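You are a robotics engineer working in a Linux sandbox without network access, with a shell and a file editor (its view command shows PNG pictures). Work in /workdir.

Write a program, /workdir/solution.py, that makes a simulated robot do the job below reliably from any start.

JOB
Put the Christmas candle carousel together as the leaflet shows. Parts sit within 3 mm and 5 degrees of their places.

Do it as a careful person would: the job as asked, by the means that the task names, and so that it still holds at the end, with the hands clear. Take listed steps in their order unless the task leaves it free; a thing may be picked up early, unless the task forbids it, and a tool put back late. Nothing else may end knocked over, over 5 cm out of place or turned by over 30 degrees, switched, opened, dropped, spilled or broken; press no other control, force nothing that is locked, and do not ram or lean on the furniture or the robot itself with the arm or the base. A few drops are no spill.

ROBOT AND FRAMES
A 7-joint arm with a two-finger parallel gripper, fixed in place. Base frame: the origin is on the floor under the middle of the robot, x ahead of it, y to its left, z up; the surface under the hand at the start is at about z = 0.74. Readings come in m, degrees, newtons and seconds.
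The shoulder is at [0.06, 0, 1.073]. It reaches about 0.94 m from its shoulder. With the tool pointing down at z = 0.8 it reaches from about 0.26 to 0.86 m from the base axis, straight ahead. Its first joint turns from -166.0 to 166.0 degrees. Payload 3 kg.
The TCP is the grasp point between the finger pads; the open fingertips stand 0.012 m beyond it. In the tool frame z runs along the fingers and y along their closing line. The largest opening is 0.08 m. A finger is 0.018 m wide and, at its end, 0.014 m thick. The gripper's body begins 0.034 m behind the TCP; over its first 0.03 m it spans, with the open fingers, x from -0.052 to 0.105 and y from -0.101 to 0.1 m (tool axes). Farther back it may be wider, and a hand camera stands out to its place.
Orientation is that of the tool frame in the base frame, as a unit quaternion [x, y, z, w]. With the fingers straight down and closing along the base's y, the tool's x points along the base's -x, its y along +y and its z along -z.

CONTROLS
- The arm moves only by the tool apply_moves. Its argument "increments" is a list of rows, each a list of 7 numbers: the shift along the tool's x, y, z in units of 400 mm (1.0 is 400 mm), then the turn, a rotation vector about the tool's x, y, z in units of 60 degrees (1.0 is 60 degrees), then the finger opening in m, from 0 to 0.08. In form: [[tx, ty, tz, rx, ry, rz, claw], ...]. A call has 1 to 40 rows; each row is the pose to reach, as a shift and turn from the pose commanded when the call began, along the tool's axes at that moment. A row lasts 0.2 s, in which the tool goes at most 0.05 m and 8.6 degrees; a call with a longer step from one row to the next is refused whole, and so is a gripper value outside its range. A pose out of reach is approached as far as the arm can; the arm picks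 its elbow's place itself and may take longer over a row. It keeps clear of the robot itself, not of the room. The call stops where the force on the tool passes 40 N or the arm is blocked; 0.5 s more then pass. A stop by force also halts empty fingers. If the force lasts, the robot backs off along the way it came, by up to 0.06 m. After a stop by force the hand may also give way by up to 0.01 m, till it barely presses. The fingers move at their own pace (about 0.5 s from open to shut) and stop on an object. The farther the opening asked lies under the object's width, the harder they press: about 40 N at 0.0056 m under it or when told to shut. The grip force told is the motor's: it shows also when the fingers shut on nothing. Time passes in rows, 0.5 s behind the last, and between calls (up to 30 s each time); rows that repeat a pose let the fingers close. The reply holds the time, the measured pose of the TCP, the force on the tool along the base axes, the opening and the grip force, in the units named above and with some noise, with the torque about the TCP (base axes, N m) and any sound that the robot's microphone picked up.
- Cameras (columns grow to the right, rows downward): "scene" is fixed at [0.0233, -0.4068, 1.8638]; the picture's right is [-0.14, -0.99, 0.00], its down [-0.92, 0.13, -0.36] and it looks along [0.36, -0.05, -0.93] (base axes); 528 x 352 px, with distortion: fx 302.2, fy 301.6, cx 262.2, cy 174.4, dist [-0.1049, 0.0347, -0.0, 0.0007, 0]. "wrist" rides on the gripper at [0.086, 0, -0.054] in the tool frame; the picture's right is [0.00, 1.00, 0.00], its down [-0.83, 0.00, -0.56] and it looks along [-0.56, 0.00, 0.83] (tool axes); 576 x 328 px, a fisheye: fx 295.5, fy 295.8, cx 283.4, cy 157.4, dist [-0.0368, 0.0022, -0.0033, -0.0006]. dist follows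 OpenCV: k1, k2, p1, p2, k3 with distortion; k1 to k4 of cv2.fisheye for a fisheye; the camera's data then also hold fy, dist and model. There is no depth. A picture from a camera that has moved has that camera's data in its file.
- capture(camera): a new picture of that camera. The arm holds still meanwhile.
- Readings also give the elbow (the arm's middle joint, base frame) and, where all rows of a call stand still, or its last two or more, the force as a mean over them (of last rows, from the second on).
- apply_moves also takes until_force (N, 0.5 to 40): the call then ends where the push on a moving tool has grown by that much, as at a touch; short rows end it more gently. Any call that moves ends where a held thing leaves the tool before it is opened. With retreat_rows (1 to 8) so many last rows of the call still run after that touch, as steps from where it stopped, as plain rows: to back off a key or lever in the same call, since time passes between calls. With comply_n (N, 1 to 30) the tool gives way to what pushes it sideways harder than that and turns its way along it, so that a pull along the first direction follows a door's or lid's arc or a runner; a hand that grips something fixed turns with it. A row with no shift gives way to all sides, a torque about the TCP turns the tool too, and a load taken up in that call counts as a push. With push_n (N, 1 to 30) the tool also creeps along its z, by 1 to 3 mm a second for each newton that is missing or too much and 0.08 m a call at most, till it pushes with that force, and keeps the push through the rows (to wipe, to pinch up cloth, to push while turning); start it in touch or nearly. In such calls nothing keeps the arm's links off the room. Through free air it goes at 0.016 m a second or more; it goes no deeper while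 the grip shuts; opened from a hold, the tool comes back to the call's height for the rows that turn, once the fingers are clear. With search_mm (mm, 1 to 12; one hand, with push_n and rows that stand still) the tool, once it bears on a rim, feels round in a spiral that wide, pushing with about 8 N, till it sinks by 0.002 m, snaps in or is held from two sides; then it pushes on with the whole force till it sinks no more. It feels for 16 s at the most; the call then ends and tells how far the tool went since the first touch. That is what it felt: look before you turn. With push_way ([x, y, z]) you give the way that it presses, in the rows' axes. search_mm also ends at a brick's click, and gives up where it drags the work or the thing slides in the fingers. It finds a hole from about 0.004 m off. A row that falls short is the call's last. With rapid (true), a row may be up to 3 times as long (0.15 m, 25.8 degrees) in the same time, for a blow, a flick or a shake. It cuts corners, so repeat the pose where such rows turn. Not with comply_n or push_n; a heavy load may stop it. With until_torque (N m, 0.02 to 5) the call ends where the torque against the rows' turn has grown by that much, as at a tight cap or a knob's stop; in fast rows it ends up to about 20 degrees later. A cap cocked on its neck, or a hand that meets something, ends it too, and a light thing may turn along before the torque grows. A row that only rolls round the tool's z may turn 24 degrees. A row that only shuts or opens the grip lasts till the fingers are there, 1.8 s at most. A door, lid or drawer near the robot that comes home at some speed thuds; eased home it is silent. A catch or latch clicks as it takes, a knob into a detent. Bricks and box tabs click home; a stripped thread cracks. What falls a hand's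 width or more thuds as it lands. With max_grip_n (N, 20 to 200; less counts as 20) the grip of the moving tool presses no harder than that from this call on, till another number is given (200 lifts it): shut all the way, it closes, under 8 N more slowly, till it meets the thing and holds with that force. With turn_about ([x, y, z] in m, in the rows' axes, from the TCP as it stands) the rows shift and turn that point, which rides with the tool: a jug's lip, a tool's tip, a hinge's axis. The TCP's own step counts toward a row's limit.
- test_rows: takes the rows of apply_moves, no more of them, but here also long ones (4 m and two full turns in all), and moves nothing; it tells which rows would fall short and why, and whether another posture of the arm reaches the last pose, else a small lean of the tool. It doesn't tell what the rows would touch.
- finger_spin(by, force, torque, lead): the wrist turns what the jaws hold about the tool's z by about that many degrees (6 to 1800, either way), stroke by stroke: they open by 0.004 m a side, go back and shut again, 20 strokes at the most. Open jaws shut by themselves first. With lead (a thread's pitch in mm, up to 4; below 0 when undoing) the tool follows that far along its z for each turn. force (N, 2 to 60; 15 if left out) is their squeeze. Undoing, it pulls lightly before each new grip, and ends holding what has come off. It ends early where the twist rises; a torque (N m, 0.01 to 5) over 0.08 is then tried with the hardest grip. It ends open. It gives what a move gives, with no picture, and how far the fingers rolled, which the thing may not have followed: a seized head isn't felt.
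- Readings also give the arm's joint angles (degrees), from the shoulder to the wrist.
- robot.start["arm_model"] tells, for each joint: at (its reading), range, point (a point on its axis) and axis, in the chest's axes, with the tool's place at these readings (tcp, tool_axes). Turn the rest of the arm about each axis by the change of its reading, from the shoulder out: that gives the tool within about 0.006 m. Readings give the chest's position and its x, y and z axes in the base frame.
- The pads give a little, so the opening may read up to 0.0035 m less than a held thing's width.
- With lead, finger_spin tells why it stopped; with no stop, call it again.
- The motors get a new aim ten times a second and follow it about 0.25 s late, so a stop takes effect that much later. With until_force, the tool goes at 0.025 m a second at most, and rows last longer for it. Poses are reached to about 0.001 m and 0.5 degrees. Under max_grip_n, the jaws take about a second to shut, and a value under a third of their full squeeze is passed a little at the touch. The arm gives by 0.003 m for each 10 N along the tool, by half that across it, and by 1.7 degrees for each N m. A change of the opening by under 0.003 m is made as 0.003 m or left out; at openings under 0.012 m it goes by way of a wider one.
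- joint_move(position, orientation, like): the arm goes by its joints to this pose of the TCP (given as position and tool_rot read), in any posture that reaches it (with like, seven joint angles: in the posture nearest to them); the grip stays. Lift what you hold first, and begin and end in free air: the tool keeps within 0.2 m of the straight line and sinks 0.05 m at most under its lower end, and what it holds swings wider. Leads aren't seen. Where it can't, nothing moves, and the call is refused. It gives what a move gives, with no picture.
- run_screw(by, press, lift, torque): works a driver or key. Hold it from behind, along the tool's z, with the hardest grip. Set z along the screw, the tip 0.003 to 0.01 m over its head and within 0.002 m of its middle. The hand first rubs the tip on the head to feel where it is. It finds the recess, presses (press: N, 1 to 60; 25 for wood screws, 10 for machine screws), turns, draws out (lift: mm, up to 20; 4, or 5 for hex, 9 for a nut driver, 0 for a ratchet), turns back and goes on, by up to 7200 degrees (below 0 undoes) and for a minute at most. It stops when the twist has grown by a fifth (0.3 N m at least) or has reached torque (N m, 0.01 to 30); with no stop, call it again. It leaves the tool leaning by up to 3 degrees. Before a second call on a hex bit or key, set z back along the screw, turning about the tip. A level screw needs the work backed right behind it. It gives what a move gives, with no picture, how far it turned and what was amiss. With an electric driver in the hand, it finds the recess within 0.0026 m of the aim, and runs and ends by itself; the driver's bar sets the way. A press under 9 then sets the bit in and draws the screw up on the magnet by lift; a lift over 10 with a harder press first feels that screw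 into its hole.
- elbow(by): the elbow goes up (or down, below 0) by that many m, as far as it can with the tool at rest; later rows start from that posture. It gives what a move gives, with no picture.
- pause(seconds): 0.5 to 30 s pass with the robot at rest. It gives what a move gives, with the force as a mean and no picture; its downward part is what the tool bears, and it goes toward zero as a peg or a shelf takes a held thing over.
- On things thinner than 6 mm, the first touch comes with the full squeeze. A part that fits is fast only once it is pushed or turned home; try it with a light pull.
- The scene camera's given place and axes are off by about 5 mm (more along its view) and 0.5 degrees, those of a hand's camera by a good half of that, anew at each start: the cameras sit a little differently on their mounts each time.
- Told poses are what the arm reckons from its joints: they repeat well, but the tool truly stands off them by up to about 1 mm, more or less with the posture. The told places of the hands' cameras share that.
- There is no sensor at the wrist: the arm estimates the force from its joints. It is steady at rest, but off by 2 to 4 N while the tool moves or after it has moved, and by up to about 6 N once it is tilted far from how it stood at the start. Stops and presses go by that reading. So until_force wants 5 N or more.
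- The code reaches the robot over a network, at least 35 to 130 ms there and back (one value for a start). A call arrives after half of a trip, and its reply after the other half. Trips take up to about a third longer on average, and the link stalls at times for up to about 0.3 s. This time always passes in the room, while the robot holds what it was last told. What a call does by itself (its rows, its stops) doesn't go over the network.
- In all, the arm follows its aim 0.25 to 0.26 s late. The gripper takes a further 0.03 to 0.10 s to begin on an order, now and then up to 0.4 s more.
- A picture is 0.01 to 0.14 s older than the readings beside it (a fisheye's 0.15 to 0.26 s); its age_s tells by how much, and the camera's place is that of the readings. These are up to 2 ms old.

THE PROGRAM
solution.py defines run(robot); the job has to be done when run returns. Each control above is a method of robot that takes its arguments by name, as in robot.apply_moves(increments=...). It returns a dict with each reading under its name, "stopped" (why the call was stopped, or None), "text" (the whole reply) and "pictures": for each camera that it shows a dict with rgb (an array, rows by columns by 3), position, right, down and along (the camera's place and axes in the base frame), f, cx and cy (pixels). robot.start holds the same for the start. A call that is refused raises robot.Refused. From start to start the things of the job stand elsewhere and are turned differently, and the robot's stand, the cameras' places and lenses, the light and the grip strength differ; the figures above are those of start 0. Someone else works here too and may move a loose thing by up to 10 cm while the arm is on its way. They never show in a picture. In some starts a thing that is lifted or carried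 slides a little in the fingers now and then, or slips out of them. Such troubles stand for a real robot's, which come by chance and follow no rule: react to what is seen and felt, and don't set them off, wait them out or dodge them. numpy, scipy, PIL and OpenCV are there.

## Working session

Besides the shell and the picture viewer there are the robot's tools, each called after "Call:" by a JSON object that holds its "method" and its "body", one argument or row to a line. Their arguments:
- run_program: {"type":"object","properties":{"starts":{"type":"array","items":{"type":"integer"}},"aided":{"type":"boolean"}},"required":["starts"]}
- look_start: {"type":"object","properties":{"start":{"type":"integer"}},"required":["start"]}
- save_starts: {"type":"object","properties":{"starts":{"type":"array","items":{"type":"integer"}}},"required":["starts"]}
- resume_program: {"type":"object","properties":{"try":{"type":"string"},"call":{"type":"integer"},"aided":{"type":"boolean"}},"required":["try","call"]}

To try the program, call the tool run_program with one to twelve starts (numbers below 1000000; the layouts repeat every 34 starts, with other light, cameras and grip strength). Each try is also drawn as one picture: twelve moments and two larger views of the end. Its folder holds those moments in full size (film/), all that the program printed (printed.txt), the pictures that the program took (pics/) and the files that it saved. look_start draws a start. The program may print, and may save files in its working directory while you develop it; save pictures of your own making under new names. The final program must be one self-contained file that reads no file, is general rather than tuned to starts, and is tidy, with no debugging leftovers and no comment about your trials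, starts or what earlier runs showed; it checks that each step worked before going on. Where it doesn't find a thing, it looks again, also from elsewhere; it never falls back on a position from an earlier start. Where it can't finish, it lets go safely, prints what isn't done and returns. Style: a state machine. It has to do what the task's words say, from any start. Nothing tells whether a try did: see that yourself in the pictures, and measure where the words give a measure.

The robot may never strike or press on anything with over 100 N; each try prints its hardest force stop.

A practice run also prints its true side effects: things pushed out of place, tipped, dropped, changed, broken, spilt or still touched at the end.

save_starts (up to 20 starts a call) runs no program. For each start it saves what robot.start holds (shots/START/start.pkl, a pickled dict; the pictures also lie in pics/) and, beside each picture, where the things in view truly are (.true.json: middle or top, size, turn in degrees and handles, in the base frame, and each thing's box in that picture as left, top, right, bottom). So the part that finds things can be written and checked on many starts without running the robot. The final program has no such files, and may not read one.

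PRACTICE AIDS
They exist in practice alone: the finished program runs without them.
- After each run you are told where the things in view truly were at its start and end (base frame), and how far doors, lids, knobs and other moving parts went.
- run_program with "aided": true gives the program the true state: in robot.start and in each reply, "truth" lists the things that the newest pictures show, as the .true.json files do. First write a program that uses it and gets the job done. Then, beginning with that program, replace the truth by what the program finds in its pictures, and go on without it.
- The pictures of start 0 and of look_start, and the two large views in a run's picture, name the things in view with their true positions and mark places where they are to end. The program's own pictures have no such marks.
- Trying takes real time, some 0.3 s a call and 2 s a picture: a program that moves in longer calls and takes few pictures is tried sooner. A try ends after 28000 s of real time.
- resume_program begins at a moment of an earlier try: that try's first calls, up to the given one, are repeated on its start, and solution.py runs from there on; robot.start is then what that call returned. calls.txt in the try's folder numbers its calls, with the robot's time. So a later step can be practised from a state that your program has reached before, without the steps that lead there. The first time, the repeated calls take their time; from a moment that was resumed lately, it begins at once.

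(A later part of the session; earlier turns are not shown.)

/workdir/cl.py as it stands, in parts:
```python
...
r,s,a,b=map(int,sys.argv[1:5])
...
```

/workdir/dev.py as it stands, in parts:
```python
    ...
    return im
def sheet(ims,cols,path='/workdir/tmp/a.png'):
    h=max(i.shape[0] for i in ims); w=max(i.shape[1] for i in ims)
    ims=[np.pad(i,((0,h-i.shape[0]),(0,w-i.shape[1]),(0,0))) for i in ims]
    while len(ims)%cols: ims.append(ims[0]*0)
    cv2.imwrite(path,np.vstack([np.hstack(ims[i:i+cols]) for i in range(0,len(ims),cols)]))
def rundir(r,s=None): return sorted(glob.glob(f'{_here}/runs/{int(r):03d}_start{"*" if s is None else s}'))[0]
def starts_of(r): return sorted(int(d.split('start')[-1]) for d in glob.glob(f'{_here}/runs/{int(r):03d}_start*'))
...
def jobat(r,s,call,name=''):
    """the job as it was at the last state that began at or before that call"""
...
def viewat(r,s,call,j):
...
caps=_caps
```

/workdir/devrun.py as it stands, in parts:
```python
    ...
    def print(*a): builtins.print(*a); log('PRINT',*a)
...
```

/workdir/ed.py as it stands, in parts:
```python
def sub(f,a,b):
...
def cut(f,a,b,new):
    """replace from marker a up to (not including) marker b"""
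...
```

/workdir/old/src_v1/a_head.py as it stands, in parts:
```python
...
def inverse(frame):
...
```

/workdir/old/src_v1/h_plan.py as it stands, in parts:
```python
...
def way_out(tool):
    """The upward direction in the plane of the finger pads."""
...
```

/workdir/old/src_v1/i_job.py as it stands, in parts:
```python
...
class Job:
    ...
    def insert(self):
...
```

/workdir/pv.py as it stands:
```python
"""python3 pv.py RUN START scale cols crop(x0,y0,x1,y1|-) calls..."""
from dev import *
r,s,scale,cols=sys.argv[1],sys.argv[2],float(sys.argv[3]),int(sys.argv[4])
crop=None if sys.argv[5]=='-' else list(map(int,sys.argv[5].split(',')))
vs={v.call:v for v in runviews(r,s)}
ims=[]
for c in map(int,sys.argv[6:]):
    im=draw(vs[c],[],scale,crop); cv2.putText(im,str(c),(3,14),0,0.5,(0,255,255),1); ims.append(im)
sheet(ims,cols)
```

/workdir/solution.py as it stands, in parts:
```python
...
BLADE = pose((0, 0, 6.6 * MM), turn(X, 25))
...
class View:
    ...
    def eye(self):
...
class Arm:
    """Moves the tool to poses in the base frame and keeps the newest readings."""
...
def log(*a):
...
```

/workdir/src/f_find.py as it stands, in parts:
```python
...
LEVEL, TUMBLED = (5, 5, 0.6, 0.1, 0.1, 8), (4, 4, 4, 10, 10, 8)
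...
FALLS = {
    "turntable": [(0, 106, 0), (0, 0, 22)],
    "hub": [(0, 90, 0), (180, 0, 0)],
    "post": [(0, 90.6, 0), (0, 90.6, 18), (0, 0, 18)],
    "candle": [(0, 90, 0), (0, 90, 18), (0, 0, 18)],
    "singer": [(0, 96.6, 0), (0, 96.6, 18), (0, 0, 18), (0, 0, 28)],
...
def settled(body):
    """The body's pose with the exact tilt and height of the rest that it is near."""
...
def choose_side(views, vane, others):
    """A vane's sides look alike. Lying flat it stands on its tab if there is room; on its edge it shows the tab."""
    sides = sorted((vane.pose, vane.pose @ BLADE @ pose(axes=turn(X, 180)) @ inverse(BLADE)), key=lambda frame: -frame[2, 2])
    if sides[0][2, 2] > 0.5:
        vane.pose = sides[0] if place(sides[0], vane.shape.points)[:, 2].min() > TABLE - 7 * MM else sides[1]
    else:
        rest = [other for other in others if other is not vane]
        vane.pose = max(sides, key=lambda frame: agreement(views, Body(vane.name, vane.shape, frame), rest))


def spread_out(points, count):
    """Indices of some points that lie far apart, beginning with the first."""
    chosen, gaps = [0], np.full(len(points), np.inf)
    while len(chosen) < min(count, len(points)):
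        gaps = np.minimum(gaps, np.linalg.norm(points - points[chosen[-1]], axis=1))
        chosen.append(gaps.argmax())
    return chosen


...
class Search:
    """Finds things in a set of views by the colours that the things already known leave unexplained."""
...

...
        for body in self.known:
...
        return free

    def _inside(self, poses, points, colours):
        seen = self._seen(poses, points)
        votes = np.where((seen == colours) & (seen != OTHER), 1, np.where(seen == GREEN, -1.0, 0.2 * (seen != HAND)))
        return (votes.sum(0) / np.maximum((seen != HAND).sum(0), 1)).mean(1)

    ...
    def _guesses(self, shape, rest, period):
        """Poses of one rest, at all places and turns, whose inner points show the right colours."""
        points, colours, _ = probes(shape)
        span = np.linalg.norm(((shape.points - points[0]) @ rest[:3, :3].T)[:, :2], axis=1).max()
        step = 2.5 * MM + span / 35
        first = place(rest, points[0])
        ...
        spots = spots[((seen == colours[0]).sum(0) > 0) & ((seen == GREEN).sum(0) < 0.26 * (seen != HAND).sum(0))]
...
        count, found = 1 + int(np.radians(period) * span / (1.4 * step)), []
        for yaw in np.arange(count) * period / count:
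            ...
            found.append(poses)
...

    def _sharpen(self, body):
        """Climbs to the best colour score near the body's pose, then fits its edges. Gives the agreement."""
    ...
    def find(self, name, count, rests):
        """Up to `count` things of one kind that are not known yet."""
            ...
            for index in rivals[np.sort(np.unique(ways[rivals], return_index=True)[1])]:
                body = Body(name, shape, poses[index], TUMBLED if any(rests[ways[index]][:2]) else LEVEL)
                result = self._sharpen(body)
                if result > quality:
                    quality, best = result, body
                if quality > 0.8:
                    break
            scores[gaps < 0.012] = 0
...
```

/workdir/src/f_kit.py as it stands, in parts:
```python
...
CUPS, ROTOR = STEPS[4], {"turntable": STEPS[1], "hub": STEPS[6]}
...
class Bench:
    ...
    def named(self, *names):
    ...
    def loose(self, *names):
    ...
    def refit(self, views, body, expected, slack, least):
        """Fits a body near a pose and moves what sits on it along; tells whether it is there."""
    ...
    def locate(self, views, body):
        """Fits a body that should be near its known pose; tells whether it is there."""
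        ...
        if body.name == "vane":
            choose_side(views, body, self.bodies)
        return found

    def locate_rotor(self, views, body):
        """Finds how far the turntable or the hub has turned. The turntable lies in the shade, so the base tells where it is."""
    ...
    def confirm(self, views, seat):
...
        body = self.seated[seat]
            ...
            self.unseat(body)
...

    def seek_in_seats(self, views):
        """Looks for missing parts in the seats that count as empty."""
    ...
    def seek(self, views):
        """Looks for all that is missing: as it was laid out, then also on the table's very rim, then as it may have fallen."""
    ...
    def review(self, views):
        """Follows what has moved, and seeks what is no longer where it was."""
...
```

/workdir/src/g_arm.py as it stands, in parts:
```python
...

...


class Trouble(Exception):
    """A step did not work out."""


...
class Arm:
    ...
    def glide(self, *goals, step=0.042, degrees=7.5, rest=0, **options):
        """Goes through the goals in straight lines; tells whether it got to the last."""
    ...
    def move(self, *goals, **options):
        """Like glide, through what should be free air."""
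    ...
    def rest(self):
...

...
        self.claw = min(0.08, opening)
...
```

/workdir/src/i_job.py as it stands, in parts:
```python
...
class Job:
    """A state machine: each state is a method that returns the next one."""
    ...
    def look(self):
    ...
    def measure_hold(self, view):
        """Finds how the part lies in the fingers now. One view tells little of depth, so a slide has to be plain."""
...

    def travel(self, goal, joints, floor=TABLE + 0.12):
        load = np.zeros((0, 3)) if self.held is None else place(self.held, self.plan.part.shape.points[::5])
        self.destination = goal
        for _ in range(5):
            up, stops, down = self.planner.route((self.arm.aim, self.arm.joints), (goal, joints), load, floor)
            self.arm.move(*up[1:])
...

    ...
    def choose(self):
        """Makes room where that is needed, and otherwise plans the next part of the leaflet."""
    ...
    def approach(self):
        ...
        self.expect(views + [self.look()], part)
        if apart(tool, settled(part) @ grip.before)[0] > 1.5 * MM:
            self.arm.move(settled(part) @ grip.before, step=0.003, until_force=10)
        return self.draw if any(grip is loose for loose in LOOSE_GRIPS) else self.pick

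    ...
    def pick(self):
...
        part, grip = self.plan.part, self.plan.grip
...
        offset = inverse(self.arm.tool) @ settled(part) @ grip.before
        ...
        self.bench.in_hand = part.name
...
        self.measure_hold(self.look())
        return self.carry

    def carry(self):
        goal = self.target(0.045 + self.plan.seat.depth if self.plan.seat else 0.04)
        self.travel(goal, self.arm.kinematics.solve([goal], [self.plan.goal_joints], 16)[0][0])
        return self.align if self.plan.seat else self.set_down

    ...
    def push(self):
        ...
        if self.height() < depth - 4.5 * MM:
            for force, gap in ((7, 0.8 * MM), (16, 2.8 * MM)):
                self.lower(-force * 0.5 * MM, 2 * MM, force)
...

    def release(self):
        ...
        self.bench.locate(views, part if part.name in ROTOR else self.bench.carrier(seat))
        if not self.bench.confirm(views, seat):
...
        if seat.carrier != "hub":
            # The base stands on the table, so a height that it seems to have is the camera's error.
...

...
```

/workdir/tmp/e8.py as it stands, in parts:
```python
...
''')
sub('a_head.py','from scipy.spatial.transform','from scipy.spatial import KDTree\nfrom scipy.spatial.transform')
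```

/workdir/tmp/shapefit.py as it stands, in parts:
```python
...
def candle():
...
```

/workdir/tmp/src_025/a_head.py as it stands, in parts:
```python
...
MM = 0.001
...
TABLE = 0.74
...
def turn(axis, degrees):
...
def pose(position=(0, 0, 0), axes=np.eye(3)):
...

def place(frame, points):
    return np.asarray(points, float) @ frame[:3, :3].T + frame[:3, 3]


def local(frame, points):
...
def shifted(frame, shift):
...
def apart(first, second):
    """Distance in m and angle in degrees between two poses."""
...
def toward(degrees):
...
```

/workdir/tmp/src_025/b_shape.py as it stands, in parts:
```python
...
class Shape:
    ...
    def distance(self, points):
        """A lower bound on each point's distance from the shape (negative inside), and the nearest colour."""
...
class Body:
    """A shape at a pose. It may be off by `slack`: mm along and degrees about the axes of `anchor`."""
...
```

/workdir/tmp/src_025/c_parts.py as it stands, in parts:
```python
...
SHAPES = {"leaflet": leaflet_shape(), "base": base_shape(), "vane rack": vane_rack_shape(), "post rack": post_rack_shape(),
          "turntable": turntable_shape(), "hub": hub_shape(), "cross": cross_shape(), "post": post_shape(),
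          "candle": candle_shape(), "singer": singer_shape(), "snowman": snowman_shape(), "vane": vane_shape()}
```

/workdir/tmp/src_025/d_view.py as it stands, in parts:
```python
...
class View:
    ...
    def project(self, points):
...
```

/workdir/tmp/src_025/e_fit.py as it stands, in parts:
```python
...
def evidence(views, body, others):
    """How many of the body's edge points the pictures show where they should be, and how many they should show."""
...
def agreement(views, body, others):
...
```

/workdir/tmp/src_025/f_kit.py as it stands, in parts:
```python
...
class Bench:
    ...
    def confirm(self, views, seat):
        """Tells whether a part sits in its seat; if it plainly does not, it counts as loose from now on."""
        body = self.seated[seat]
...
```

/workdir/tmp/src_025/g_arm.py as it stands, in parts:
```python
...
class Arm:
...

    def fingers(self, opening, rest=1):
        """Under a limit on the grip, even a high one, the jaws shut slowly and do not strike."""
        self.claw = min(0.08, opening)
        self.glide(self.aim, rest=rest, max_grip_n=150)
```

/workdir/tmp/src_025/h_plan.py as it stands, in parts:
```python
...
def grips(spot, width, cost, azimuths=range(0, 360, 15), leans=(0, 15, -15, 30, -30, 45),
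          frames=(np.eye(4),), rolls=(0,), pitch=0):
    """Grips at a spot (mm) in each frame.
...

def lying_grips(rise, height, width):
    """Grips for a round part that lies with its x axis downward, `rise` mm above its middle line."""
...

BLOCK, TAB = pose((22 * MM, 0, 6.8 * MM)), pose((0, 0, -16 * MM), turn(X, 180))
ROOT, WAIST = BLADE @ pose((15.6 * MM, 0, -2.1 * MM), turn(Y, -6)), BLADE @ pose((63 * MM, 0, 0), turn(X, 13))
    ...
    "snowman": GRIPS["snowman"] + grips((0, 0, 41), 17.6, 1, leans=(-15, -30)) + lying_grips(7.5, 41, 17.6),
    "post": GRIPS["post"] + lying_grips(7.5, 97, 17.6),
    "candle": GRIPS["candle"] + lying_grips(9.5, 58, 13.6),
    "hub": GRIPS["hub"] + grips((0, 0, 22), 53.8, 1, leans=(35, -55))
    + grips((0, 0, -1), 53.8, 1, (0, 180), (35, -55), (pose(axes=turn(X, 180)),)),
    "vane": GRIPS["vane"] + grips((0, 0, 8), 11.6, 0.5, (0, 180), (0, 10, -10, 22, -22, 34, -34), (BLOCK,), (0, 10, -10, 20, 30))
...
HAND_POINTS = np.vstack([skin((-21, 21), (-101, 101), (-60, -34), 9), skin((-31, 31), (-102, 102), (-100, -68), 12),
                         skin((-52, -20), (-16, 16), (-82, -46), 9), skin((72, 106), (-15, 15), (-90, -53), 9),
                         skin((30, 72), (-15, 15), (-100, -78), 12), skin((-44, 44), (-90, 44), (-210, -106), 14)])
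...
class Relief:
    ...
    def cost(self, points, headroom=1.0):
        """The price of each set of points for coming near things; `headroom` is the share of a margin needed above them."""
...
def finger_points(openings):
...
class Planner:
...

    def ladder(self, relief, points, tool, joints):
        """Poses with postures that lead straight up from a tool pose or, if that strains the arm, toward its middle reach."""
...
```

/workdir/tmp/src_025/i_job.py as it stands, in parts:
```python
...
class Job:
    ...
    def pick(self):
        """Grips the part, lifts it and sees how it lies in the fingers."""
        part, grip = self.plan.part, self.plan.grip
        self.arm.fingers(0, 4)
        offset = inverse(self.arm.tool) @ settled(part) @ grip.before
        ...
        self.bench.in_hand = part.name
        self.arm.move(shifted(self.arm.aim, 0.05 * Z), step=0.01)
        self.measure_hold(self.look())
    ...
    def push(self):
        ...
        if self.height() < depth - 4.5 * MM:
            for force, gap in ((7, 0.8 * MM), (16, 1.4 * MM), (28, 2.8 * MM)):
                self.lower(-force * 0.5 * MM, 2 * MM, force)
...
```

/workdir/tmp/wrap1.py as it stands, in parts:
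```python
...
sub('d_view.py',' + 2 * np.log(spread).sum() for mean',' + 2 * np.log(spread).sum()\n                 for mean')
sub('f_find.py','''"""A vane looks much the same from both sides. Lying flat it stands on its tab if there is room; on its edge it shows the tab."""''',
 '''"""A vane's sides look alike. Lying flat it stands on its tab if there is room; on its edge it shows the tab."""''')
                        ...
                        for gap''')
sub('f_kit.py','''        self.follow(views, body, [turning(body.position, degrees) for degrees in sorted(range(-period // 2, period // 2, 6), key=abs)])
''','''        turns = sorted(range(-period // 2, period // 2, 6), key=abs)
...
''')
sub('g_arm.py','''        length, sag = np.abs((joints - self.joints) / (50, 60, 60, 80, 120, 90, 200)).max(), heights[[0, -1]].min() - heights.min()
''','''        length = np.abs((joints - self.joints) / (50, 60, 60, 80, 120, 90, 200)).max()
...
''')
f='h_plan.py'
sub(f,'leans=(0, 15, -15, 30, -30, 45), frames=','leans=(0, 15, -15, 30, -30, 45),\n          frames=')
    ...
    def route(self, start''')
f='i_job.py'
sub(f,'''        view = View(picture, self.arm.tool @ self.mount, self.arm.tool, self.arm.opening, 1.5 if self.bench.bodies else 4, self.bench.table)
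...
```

```bash
cd /workdir && cat > tmp/e26.py <<'E'
import sys; sys.path.insert(0,'/workdir')
from ed import *
sub('f_find.py','''        for body in self.known:
            spots = spots[body.shape.distance(local(body.pose, spots))[0] > 0]
''','''        spots = spots[self._free(spots)]
        if rest[2, 2] > 0.999:
            # A thing stands raised where another lies beneath it, and only there.
            spots = spots[self._free(spots * (1, 1, 0) + (TABLE + 3 * MM) * Z) == (rest[2, 3] < TABLE + MM)]
''')
sub('f_find.py','''    def _inside(self''','''    def _free(self, points):
        free = np.ones(len(points), bool)
        for body in self.known:
            free &= body.shape.distance(local(body.pose, points))[0] > 0
        return free

    def _inside(self''')
sub('g_arm.py','''    def fingers(self, opening, rest=1):
        """Under a limit on the grip, even a high one, the jaws shut slowly and do not strike."""
        self.claw = min(0.08, opening)
        self.glide(self.aim, rest=rest, max_grip_n=150)
''','''    def fingers(self, opening, rest=1, squeeze=FULL_SQUEEZE):
        """Under a limit on the squeeze, even a high one, the jaws shut slowly and do not strike."""
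        self.claw = min(0.08, opening)
        self.glide(self.aim, rest=rest, max_grip_n=squeeze)
''')
sub('g_arm.py','''class Trouble(Exception):''','''LIGHT_SQUEEZE, FULL_SQUEEZE = 20, 150


class Trouble(Exception):''')
f='i_job.py'
sub(f,'''        """Grips the part, lifts it and sees how it lies in the fingers."""''','''        """Grips the part, only lightly while it may wedge against the table, lifts it and sees how it lies in the fingers."""''')
sub(f,'self.arm.fingers(0, 4)','self.arm.fingers(0, 4, LIGHT_SQUEEZE)')
sub(f,'self.arm.move(shifted(self.arm.aim, 0.05 * Z), step=0.01)','self.arm.move(shifted(self.arm.aim, 0.05 * Z), step=0.01, max_grip_n=FULL_SQUEEZE)')
sub(f,'((7, 0.8 * MM), (16, 1.4 * MM), (28, 2.8 * MM))','((7, 0.8 * MM), (16, 2.8 * MM))')
sub(f,'''        if not self.bench.confirm(views, seat):
            raise Trouble(f"the {part.name} does not sit")
''','''        if not self.bench.confirm(views, seat):
            raise Trouble(f"the {part.name} does not plainly sit")
''')
sub('f_kit.py','''"""Tells whether a part sits in its seat; if it plainly does not, it counts as loose from now on."""''','''"""Tells whether a part plainly sits in its seat; if it plainly does not, it counts as loose from now on."""''')
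sub('f_kit.py','''        return seat in self.seated

    def seek_in''','''        return seat in self.seated and max(usual, quality) > 0.55

    def seek_in''')
E
python3 tmp/e26.py; grep -n "confirm(" src/*.py; cat > tmp/q5.py <<'E'
import sys; sys.path.insert(0,'/workdir')
from dev import *
import dev
j=jobat(25,39,410,'recover'); j.held=None; j.bench.in_hand=None
j.bench.review([viewat(25,39,c,j) for c in (416,419)]); print([(b.name,b.centre) for b in j.bench.loose('candle')])
j=jobat(25,39,9999,'inspect'); cs=sorted(caps(25,39))[-2:]; V=[viewat(25,39,c,j) for c in cs]; j.bench.locate(V,j.bench.named('base')[0])
for seat in CUPS: print(j.bench.confirm(V,seat))
j.bench.seek(V); print([(b.name,b.centre) for b in j.bench.loose('candle')])
E
python3 tmp/q5.py | cut -c1-200
```

```text
src/f_kit.py:132:    def confirm(self, views, seat):
src/f_kit.py:184:                self.confirm(views, seat)
src/i_job.py:353:        if not self.bench.confirm(views, seat):
locate base [0.52 -1.82 0.35] [0.01 -0.03 0.37] 0.66
confirm candle [0.49 0.27 -1.55] [-0.20 -0.12 0.01] 0.84 0.85 False
confirm candle [-0.04 0.02 -0.52] [-0.18 -0.35 0.00] 0.53 0.53 False
missing {'candle': 1}
[('candle', array([0.6272, 0.219 , 0.782 ])), ('candle', array([0.6649, 0.1858, 0.7787]))]
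locate base [0.33 -0.43 0.57] [0.03 0.02 -0.21] 0.73
confirm candle [-0.17 -0.37 -2.70] [-0.39 -0.31 0.02] 0.62 0.64 False
True
confirm candle [-0.06 2.26 2.46] [7.97 5.32 0.01] 0.18 0.28 False
UNSEAT candle
False
confirm candle [-0.49 -2.88 -0.77] [-1.68 0.52 -0.02] 0.82 0.80 False
True
confirm candle [-0.54 -0.05 -0.27] [-0.03 0.27 -0.00] 0.19 0.24 False
UNSEAT candle
False
[('candle', array([0.5071, 0.2531, 0.7949])), ('candle', array([0.3856, 0.3661, 0.795 ]))]
```

```bash
cd /workdir && python3 - <<'E'
from ed import *
sub('f_find.py','''                body = Body(name, shape, poses[index], TUMBLED if any(rests[ways[index]][:2]) else LEVEL)
                result = self._sharpen(body)
''','''                body = Body(name, shape, poses[index], TUMBLED if any(rests[ways[index]][:2]) else LEVEL)
                result = self._sharpen(body)
                if body.slack is LEVEL and name in FALLS:
                    # What a part stands on tells its height better than views from above do.
                    body.pose = shifted(body.pose, (poses[index] - body.pose)[2, 3] * Z)
''')
E
python3 tmp/q5.py | sed -n 5p | cut -c1-200; ls runs/025_start39/states | grep -E "^04(0|6)"; python3 build.py runs/025_start39/states/0461_release.pkl
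```

```text
[('candle', array([0.6272, 0.219 , 0.782 ])), ('candle', array([0.6649, 0.1858, 0.782 ]))]
0406_pick.pkl
0408_recover.pkl
0409_recover.pkl
0461_release.pkl
0465_approach.pkl
0465_choose.pkl
2089 lines
```

Call:
{"method": "resume_program", "body": {
  "try": "runs/025_start39",
  "call": 461,
  "aided": true
}}

```text
start 39: the program ran to its end; ended at 1300 s after 300 calls; force stops 0; side effects: none; picture: runs/027_start39/film.png
truly, at the start (base frame, m): carousel base middle [0.446, 0.31, 0.777], turned -43.0 degrees; carousel turntable middle [0.529, 0.027, 0.814], turned 70.0 degrees; snowman figure middle [0.601, -0.066, 0.766], turned 117.0 degrees; carol singer figure middle [0.821, 0.09, 0.769], turned -168.0 degrees; carol singer figure middle [0.668, 0.018, 0.769], turned 162.0 degrees; carousel post middle [0.664, 0.261, 0.805], turned -41.0 degrees; small candle middle [0.627, 0.219, 0.782], turned -41.0 degrees; carousel post middle [0.701, 0.228, 0.805], turned -41.0 degrees; small candle middle [0.664, 0.186, 0.782], turned -41.0 degrees; carousel post middle [0.739, 0.196, 0.805], turned -41.0 degrees; small candle middle [0.702, 0.153, 0.782], turned -41.0 degrees; carousel post middle [0.777, 0.163, 0.805], turned -41.0 degrees; small candle middle [0.74, 0.12, 0.782], turned -41.0 degrees; carousel cross middle [0.161, 0.471, 0.745], turned 141.0 degrees; fan hub middle [0.538, 0.442, 0.751], turned -83.0 degrees; fan vane middle [0.1, 0.6, 0.749], turned 70.0 degrees
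truly, at the end (base frame, m): carousel base middle [0.446, 0.311, 0.777], turned -43.0 degrees; carousel turntable middle [0.445, 0.31, 0.836], turned 33.0 degrees; snowman figure middle [0.462, 0.285, 0.794], turned 106.0 degrees; carol singer figure middle [0.455, 0.34, 0.799], turned -17.0 degrees; carol singer figure middle [0.415, 0.309, 0.797], turned 50.0 degrees; carousel post middle [0.384, 0.309, 0.817], turned -26.0 degrees; small candle middle [0.627, 0.219, 0.782], turned -41.0 degrees; carousel post middle [0.571, -0.066, 0.749], turned -113.0 degrees; small candle middle [0.514, 0.054, 0.747], turned 91.0 degrees; carousel post middle [0.494, 0.298, 0.77], turned 167.0 degrees; small candle middle [0.506, 0.254, 0.794], turned -72.0 degrees; carousel post middle [0.443, 0.372, 0.817], turned 27.0 degrees; small candle middle [0.502, 0.371, 0.794], turned 4.0 degrees; carousel cross middle [0.445, 0.31, 0.817], turned 5.0 degrees; fan hub middle [0.538, 0.442, 0.751], turned -83.0 degrees; fan vane middle [0.1, 0.601, 0.749], turned 71.0 degrees
release: the candle does not plainly sit
choose: not in sight: cross, candle
choose: not in sight: cross, singer
choose: not in sight: cross, singer
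choose: not in sight: cross, singer
choose: not in sight: cross, singer
choose: not in sight: cross, singer
Not done: 3 x singer or snowman on the turntable
Not done: 2 x post on the base
Not done: 1 x cross on the base
Not done: 2 x candle on the base
Not done: 1 x hub on the turntable
Not done: 6 x vane on the hub
seated 5 real 570 cpu 190
```

```bash
cd /workdir && grep -v "locate\|confirm.*False" runs/027_start39/notes.txt | cut -c1-210 | head -30; python3 pv.py 27 39 1 3 - $(python3 -c "
from dev import *
print(*[c for c in caps(27,39)][:9])")
```

```text
4 UNSEAT candle
4 PRINT release: the candle does not plainly sit
14 GONE candle [0.384 0.367 0.795]
14 missing {'candle': 1}
14    miss candle [0.385 0.351 0.782] 1.15
14    miss candle [0.392 0.342 0.782] 1.11
14    miss candle [0.393 0.342 0.782] 1.00
14    miss candle [0.387 0.351 0.782] 0.90
14    miss candle [0.385 0.351 0.782] 1.15
14    miss candle [0.392 0.342 0.782] 1.11
14    miss candle [0.393 0.342 0.782] 1.00
14    miss candle [0.387 0.351 0.782] 0.90
39 missing {'candle': 2}
39    miss candle [0.398 0.346 0.782] 1.29
39    miss candle [0.398 0.346 0.782] 1.22
39    miss candle [0.398 0.346 0.782] 1.18
39    miss candle [0.407 0.340 0.782] 1.02
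39    miss candle [0.398 0.346 0.782] 1.29
39    miss candle [0.398 0.346 0.782] 1.22
39    miss candle [0.398 0.346 0.782] 1.18
39    miss candle [0.403 0.343 0.782] 1.02
39    miss candle [0.397 0.346 0.794] 1.27
39    miss candle [0.396 0.347 0.794] 1.22
39    miss candle [0.397 0.346 0.794] 1.17
39 PLAN candle [0.407 0.343 0.776] 7.53 TABLE [-9.50 0.00 58.00] lean 34.96 roll 0.00 [74 21 -14 132 -57 54 -35] [4 30 1 108 3 77 -176]
49 grasp 12.90 [-0.11 -0.50 -1.03] [0.01 -0.37 0.11] [-1.23 3.31 1.57]
52 hold [0.17 0.36 -0.32] [0.97 0.00 -0.74] [0.39 0.60 0.61 0.63 0.00] foot [0.17 -0.84 -0.33] 12.90
58 hold [-2.27 -0.22 1.39] [-0.58 -0.01 0.43] [0.58 0.75 0.75 0.00 0.00] foot [-2.28 0.48 1.40] 12.90
60 lower 6 [-0.35 -0.43 2.02] [-3.30 1.00 3.80] True
69 UNSEAT cross
```

View /workdir/tmp/a.png

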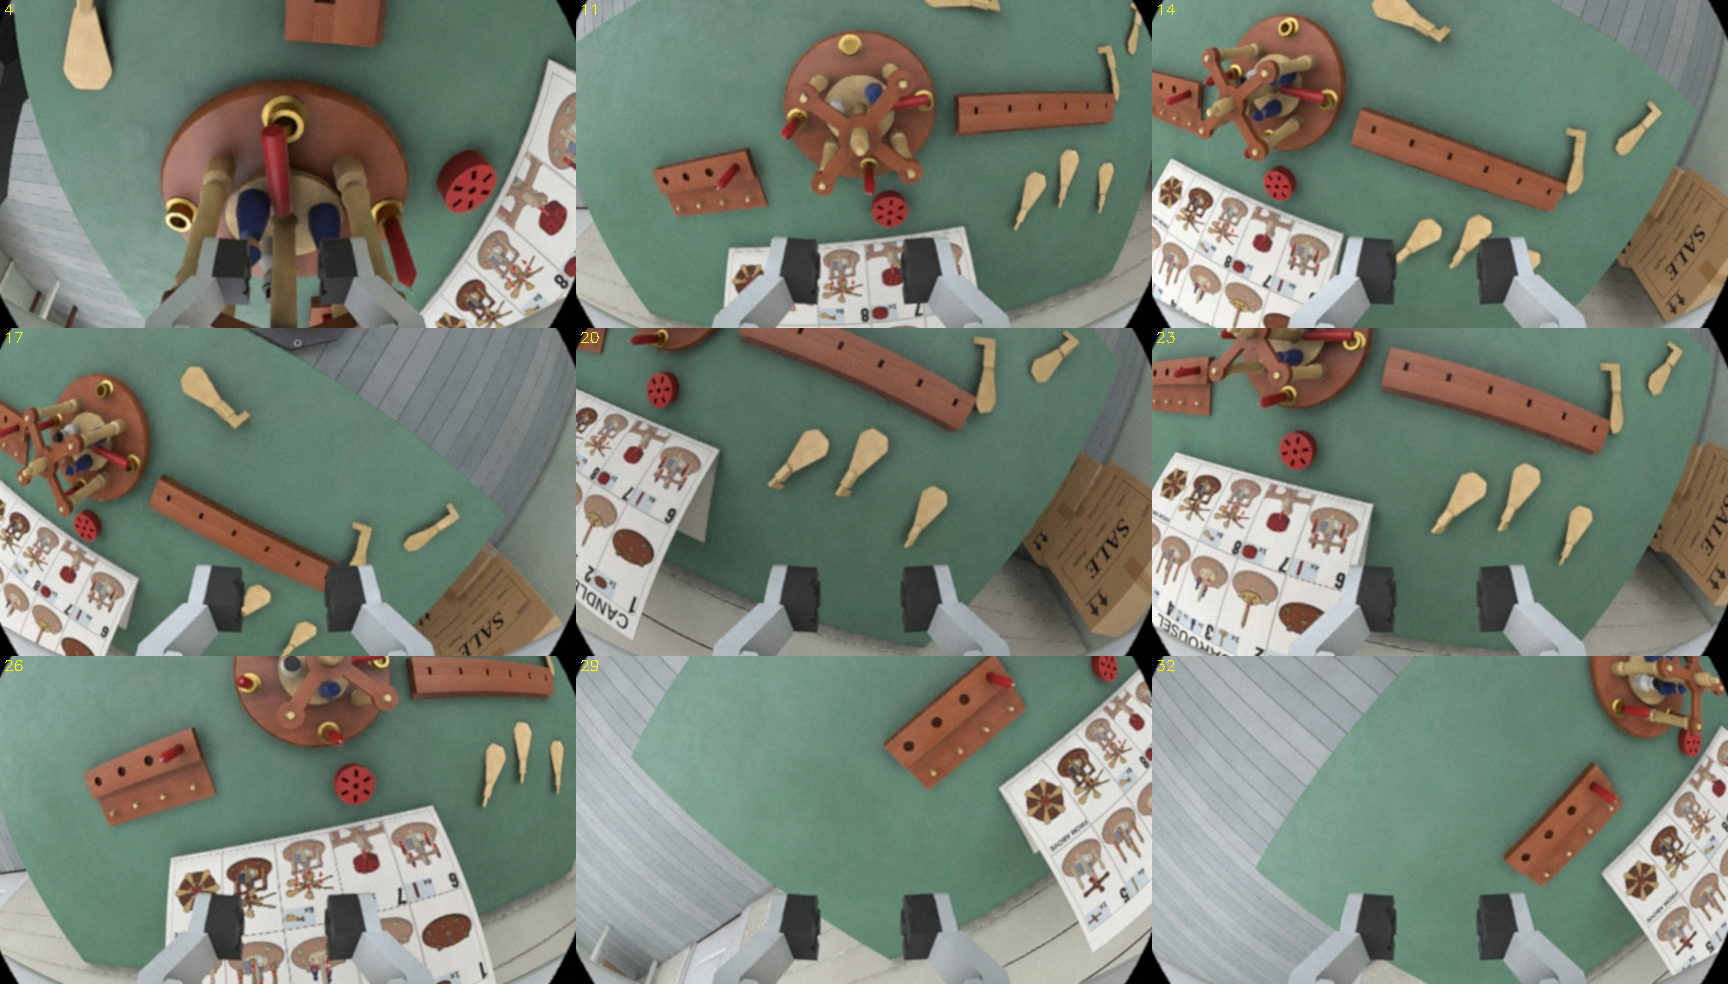

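```bash
cd /workdir && python3 cl.py 27 39 49 57 | cut -c1-190; grep -E "^(4[0-9]|5[0-9]) (HEARD|locate)" runs/027_start39/notes.txt | cut -c1-150; python3 - <<'E'
from dev import *
cs=[c for c in caps(27,39) if 40<c<70]; print(cs)
j=jobat(27,39,49,'pick'); b=j.plan.part
for c in cs[:2]:
    v=viewat(27,39,c,j)
    print(c,[round(agreement([v],Body(b.name,b.shape,f),[o for o in j.bench.bodies if o is not b]),2) for f in (b.pose,b.pose@pose((0,0,.072),turn(X,180)))])
E
python3 pv.py 27 39 1 3 - $(python3 -c "
from dev import *
print(*[c for c in caps(27,39) if 40<c<70])")
```

```text
49 apply rows 5 claw 0 -> [0.3912, 0.3532, 0.7874] [ 63  28  -6 130 -61  47 -31] [-1.2, 3.3, 1.6] 0.0129  []
50 apply rows 5 claw 0 -> [0.3909, 0.3535, 0.8372] [ 63  20  -5 133 -58  51 -36] [1.5, 2.1, -1.8] 0.0129  []
53 apply rows 4 claw 0 -> [0.3908, 0.3537, 0.9974] [ 62   0  -2 134 -48  64 -53] [-0.9, 3.9, 0.1] 0.0129  []
54 joint [0.505 0.2   0.991] like [  33    9   -1  119  -23   79 -114] -> [0.5052, 0.1993, 0.9913] [  36    9   -3  118  -23   79 -114] [-0.4, 3.1, -0.3] 0.0129  []
55 joint [0.559 0.055 0.997] like [   5   18    0  103    2   93 -175] -> [0.5589, 0.0551, 0.9968] [   5   18    0  104    2   93 -174] [-1.6, 1.0, 1.3] 0.0129  []
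56 apply rows 4 claw 0 -> [0.5586, 0.0554, 0.837] [   4   32    1  108    2   74 -175] [-0.7, 1.5, 1.2] 0.0129  []
44 locate candle [-0.49 -0.56 -2.40] [0.34 7.19 0.71] 0.69
48 locate candle [-0.160 0.049 0.824] [-1.95 1.91 0.52] 0.57
[44, 48, 52, 58, 66, 69]
44 [np.float64(0.7), np.float64(0.67)]
48 [np.float64(0.42), np.float64(0.39)]
```

View /workdir/tmp/a.png

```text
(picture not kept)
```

```bash
cd /workdir; grep -h "PLAN candle.*9.50" runs/0*/notes.txt | wc -l; grep "PLAN candle.*9.50" runs/0*/notes.txt | cut -c1-110; cat > tmp/q6.py <<'E'
import sys; sys.path.insert(0,'/workdir')
from dev import *
FL=pose((0,0,.072),turn(X,180))
def test(V,p,others,tag):
    out=[]
    for f in (p,p@FL):
        b=Body('candle',SHAPES['candle'],f,(3,3,1.5,4,3,3)); q=refit(V,b,others,0.99,3); m,e=evidence(V,b,others); out.append(f'{q:.2f} ({m:.0f}/{e})')
    print(tag,out)
j=jobat(27,39,49,'pick'); b=j.plan.part; others=[o for o in j.bench.bodies if o is not b]
for c in (44,48): test([viewat(27,39,c,j)],b.pose,others,c)
j=jobat(27,39,58,'set_down')
for c in (52,58):
    v=viewat(27,39,c,j); p=v.hand.pop().pose; test([v],p,others,c)
j.held=None; V=[viewat(27,39,c,j) for c in (66,69)]
S=Search(V,j.bench.bodies,j.bench.table,0.015); f=S.find('candle',1,FALLS['candle'][:1])[0]; print(f.centre,f.pose[:3,2]); test(V,f.pose,others,'high')
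print(V[0].project(place(f.pose,[(0,0,0),(0,0,.072)])))
E
python3 tmp/q6.py
```

```text
1
runs/027_start39/notes.txt:39 PLAN candle [0.407 0.343 0.776] 7.53 TABLE [-9.50 0.00 58.00] lean 34.96 roll 0.
44 ['0.70 (93/128)', '0.75 (111/142)']
48 ['0.44 (66/145)', '0.54 (81/143)']
52 ['0.61 (58/89)', '0.72 (67/87)']
58 ['0.72 (74/96)', '0.86 (84/91)']
[0.5142 0.0531 0.7451] [0.9999 0.0104 0.0055]
high ['0.56 (170/299)', '0.50 (152/296)']
[[328.114  102.1446]
 [327.4826 152.4132]]
```

```bash
cd /workdir && cat > tmp/e27.py <<'E'
import sys; sys.path.insert(0,'/workdir')
from ed import *
sub('a_head.py','''def place(frame, points):''','''UPENDED = pose(axes=turn(X, 180))


def place(frame, points):''')
sub('f_find.py','vane.pose @ BLADE @ pose(axes=turn(X, 180)) @ inverse(BLADE)','vane.pose @ BLADE @ UPENDED @ inverse(BLADE)')
sub('f_find.py','''def spread_out(''','''def choose_end(views, candle, others):
    """A lying candle's ends look alike from afar; turns it end for end where that fits better."""
    rest = [other for other in others if other is not candle]
    turned = Body(candle.name, candle.shape, candle.pose @ shifted(UPENDED, 2 * candle.shape.centre), candle.slack)
    if refit(views, turned, rest, tries=3) > agreement(views, candle, rest) + 0.03:
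        candle.pose = turned.pose


def spread_out(''')
sub('f_kit.py','''            choose_side(views, body, self.bodies)
        return found''','''            choose_side(views, body, self.bodies)
        if body.name == "candle" and body.pose[2, 2] < 0.9:
            choose_end(views, body, self.bodies)
        return found''')
f='h_plan.py'
cut(f,'def lying_grips(','BLOCK, TAB =','''def lying_grips(rise, height, width, frame=np.eye(4)):
    """Grips for a round part that lies with its x axis downward, `rise` mm above its middle line."""
    return (grips((-rise, 0, height), width, 1, (0,), (35, 45, 55, 70, 90), (frame,))
            + grips((rise, 0, height), width, 1, (180,), (-55, -65, -90, -110), (frame,)))


''')
sub(f,'lying_grips(7.5, 97, 17.6),','lying_grips(7.5, 97, 17.6) + lying_grips(7.5, -10, 19.6, UPENDED),')
sub(f,'lying_grips(9.5, 58, 13.6),','lying_grips(9.5, 58, 13.6) + lying_grips(9.5, -14, 13.6, UPENDED),')
sub(f,'(35, -55), (pose(axes=turn(X, 180)),)),','(35, -55), (UPENDED,)),')
sub(f,'''    def ladder(self''','''    def way_out(self, tool, load, opening):
        """The roomiest level shift that takes a held part out from under other things; zero if nothing is above it."""
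        relief, points = self.relief(), place(tool, np.vstack([load, finger_points(opening)[0, ::2], HAND_POINTS[::5]]))
        best, most = np.zeros(3), -np.inf
        if np.isfinite(relief.cost(points[:len(load)])):
            return best
        for bearing in range(0, 360, 15):
            shifts = np.arange(0.005, 0.15, 0.005)[:, None, None] * toward(bearing)
            for last in np.flatnonzero(relief.cost(points + shifts) < 1)[:1]:
                swept = np.vstack(points + shifts[:last + 1])
                room = min(body.shape.distance(local(body.pose, swept))[0].min() for body in self.bench.bodies) - 0.1 * MM * last
                if room > most:
                    best, most = shifts[last, 0], room
        log("WAYOUT", best / MM, most / MM)
        return best

    def ladder(self''')
f='i_job.py'
sub(f,'''    def travel(self, goal, joints, floor=TABLE + 0.12):
        load = np.zeros((0, 3)) if self.held is None else place(self.held, self.plan.part.shape.points[::5])
''','''    def load(self):
        """Points of the held part in the tool's frame."""
        return np.zeros((0, 3)) if self.held is None else place(self.held, self.plan.part.shape.points[::5])

    def travel(self, goal, joints, floor=TABLE + 0.12):
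''')
sub(f,'(goal, joints), load, floor)','(goal, joints), self.load(), floor)')
sub(f,'''        if apart(tool, settled(part) @ grip.before)[0] > 1.5 * MM:
''','''        distance, bend = apart(tool, settled(part) @ grip.before)
        if distance > 0.01 or bend > 20:
            raise Trouble(f"the {part.name} does not lie as it seemed to")
        if distance > 1.5 * MM:
''')
sub(f,'''        self.measure_hold(self.look())
        return self.carry
''','''        self.measure_hold(self.look())
        way = self.planner.way_out(self.arm.aim, self.load(), self.arm.opening)
        if way.any():
            self.arm.move(shifted(self.arm.aim, way), step=0.005, until_force=8)
        return self.carry
''')
E
python3 tmp/e27.py && python3 - <<'E'
from dev import *
j=jobat(27,39,52,'carry'); t=time.time(); print(j.planner.way_out(j.arm.aim,j.load(),j.arm.opening),time.time()-t, j.arm.aim[:3,3]-j.bench.named('base')[0].position)
j=jobat(27,39,49,'pick'); b=j.plan.part; print(b.pose[:3,2]); j.bench.locate([viewat(27,39,44,j)],b); print(b.pose[:3,2]); print(j.choose().__name__)
n=0
for s in starts_of(25):
    for f in glob.glob(rundir(25,s)+'/states/*carry.pkl'):
        j=jobat(25,s,int(os.path.basename(f)[:4]),'carry'); n+=1
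        if j.planner.way_out(j.arm.aim,j.load(),j.arm.opening).any(): print(s,f[-16:],j.plan.part.name)
print(n)
E
cat > inject.py <<'E'

def _inject(P):
    """Test harness: lets a carried part fall at a random moment."""
    carry0,rows0,jump0=Job.carry,Arm._rows,Arm.jump; S=dict(left=None,rng=None,done=set())
    def carry(self):
        if S['rng'] is None: S['rng']=np.random.default_rng(int(self.scene.rgb.sum())%100000)
        S['job']=self; key=len(self.bench.seated); S['left']=None
        if key not in S['done']:
            S['done'].add(key)
            if S['rng'].random()<P.get(self.plan.part.name,0): S['left']=S['rng'].integers(1,5)
        return carry0(self)
    def tick(arm):
        if S['left'] is None: return
        if S['job'].held is None or arm.stopped: S['left']=None; return
        S['left']-=1
        if S['left']==0:
            S['left']=None; log('DROP',S['job'].plan.part.name,arm.tool[:3,3],'r',np.linalg.norm((arm.tool[:3,3]-S['job'].bench.named('base')[0].position)[:2]))
            arm.fingers(arm.opening+0.012,4); arm.fingers(0,4); raise Trouble('dropped')
    def rows(arm,*a,**k): rows0(arm,*a,**k); tick(arm)
    def jump(arm,*a,**k): jump0(arm,*a,**k); tick(arm)
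    Job.carry,Arm._rows,Arm.jump=carry,rows,jump
E
python3 build.py && cat inject.py >> solution.py && echo '_inject(dict(turntable=0.2,singer=0.15,snowman=0.2,post=0.15,cross=0.3,candle=0.3,hub=0.4,vane=0.3))' >> solution.py
```

```text
WAYOUT [-6.47 24.15 0.00] 9.46
[-0.0065  0.0241  0.    ] 0.3196070194244385 [-0.0551  0.0438  0.0968]
[-0.7669  0.604   0.217 ]
locate candle [-0.10 0.19 -2.11] [-1.83 -1.70 0.08] 0.69
[ 0.7794 -0.6121 -0.134 ]
PLAN candle [0.407 0.341 0.779] 28.06 TABLE [-9.50 0.00 14.00] lean -44.94 roll 0.00 [68 17 -13 135 -51 45 -43] [4 43 1 94 3 88 4]
approach
278
2127 lines
```

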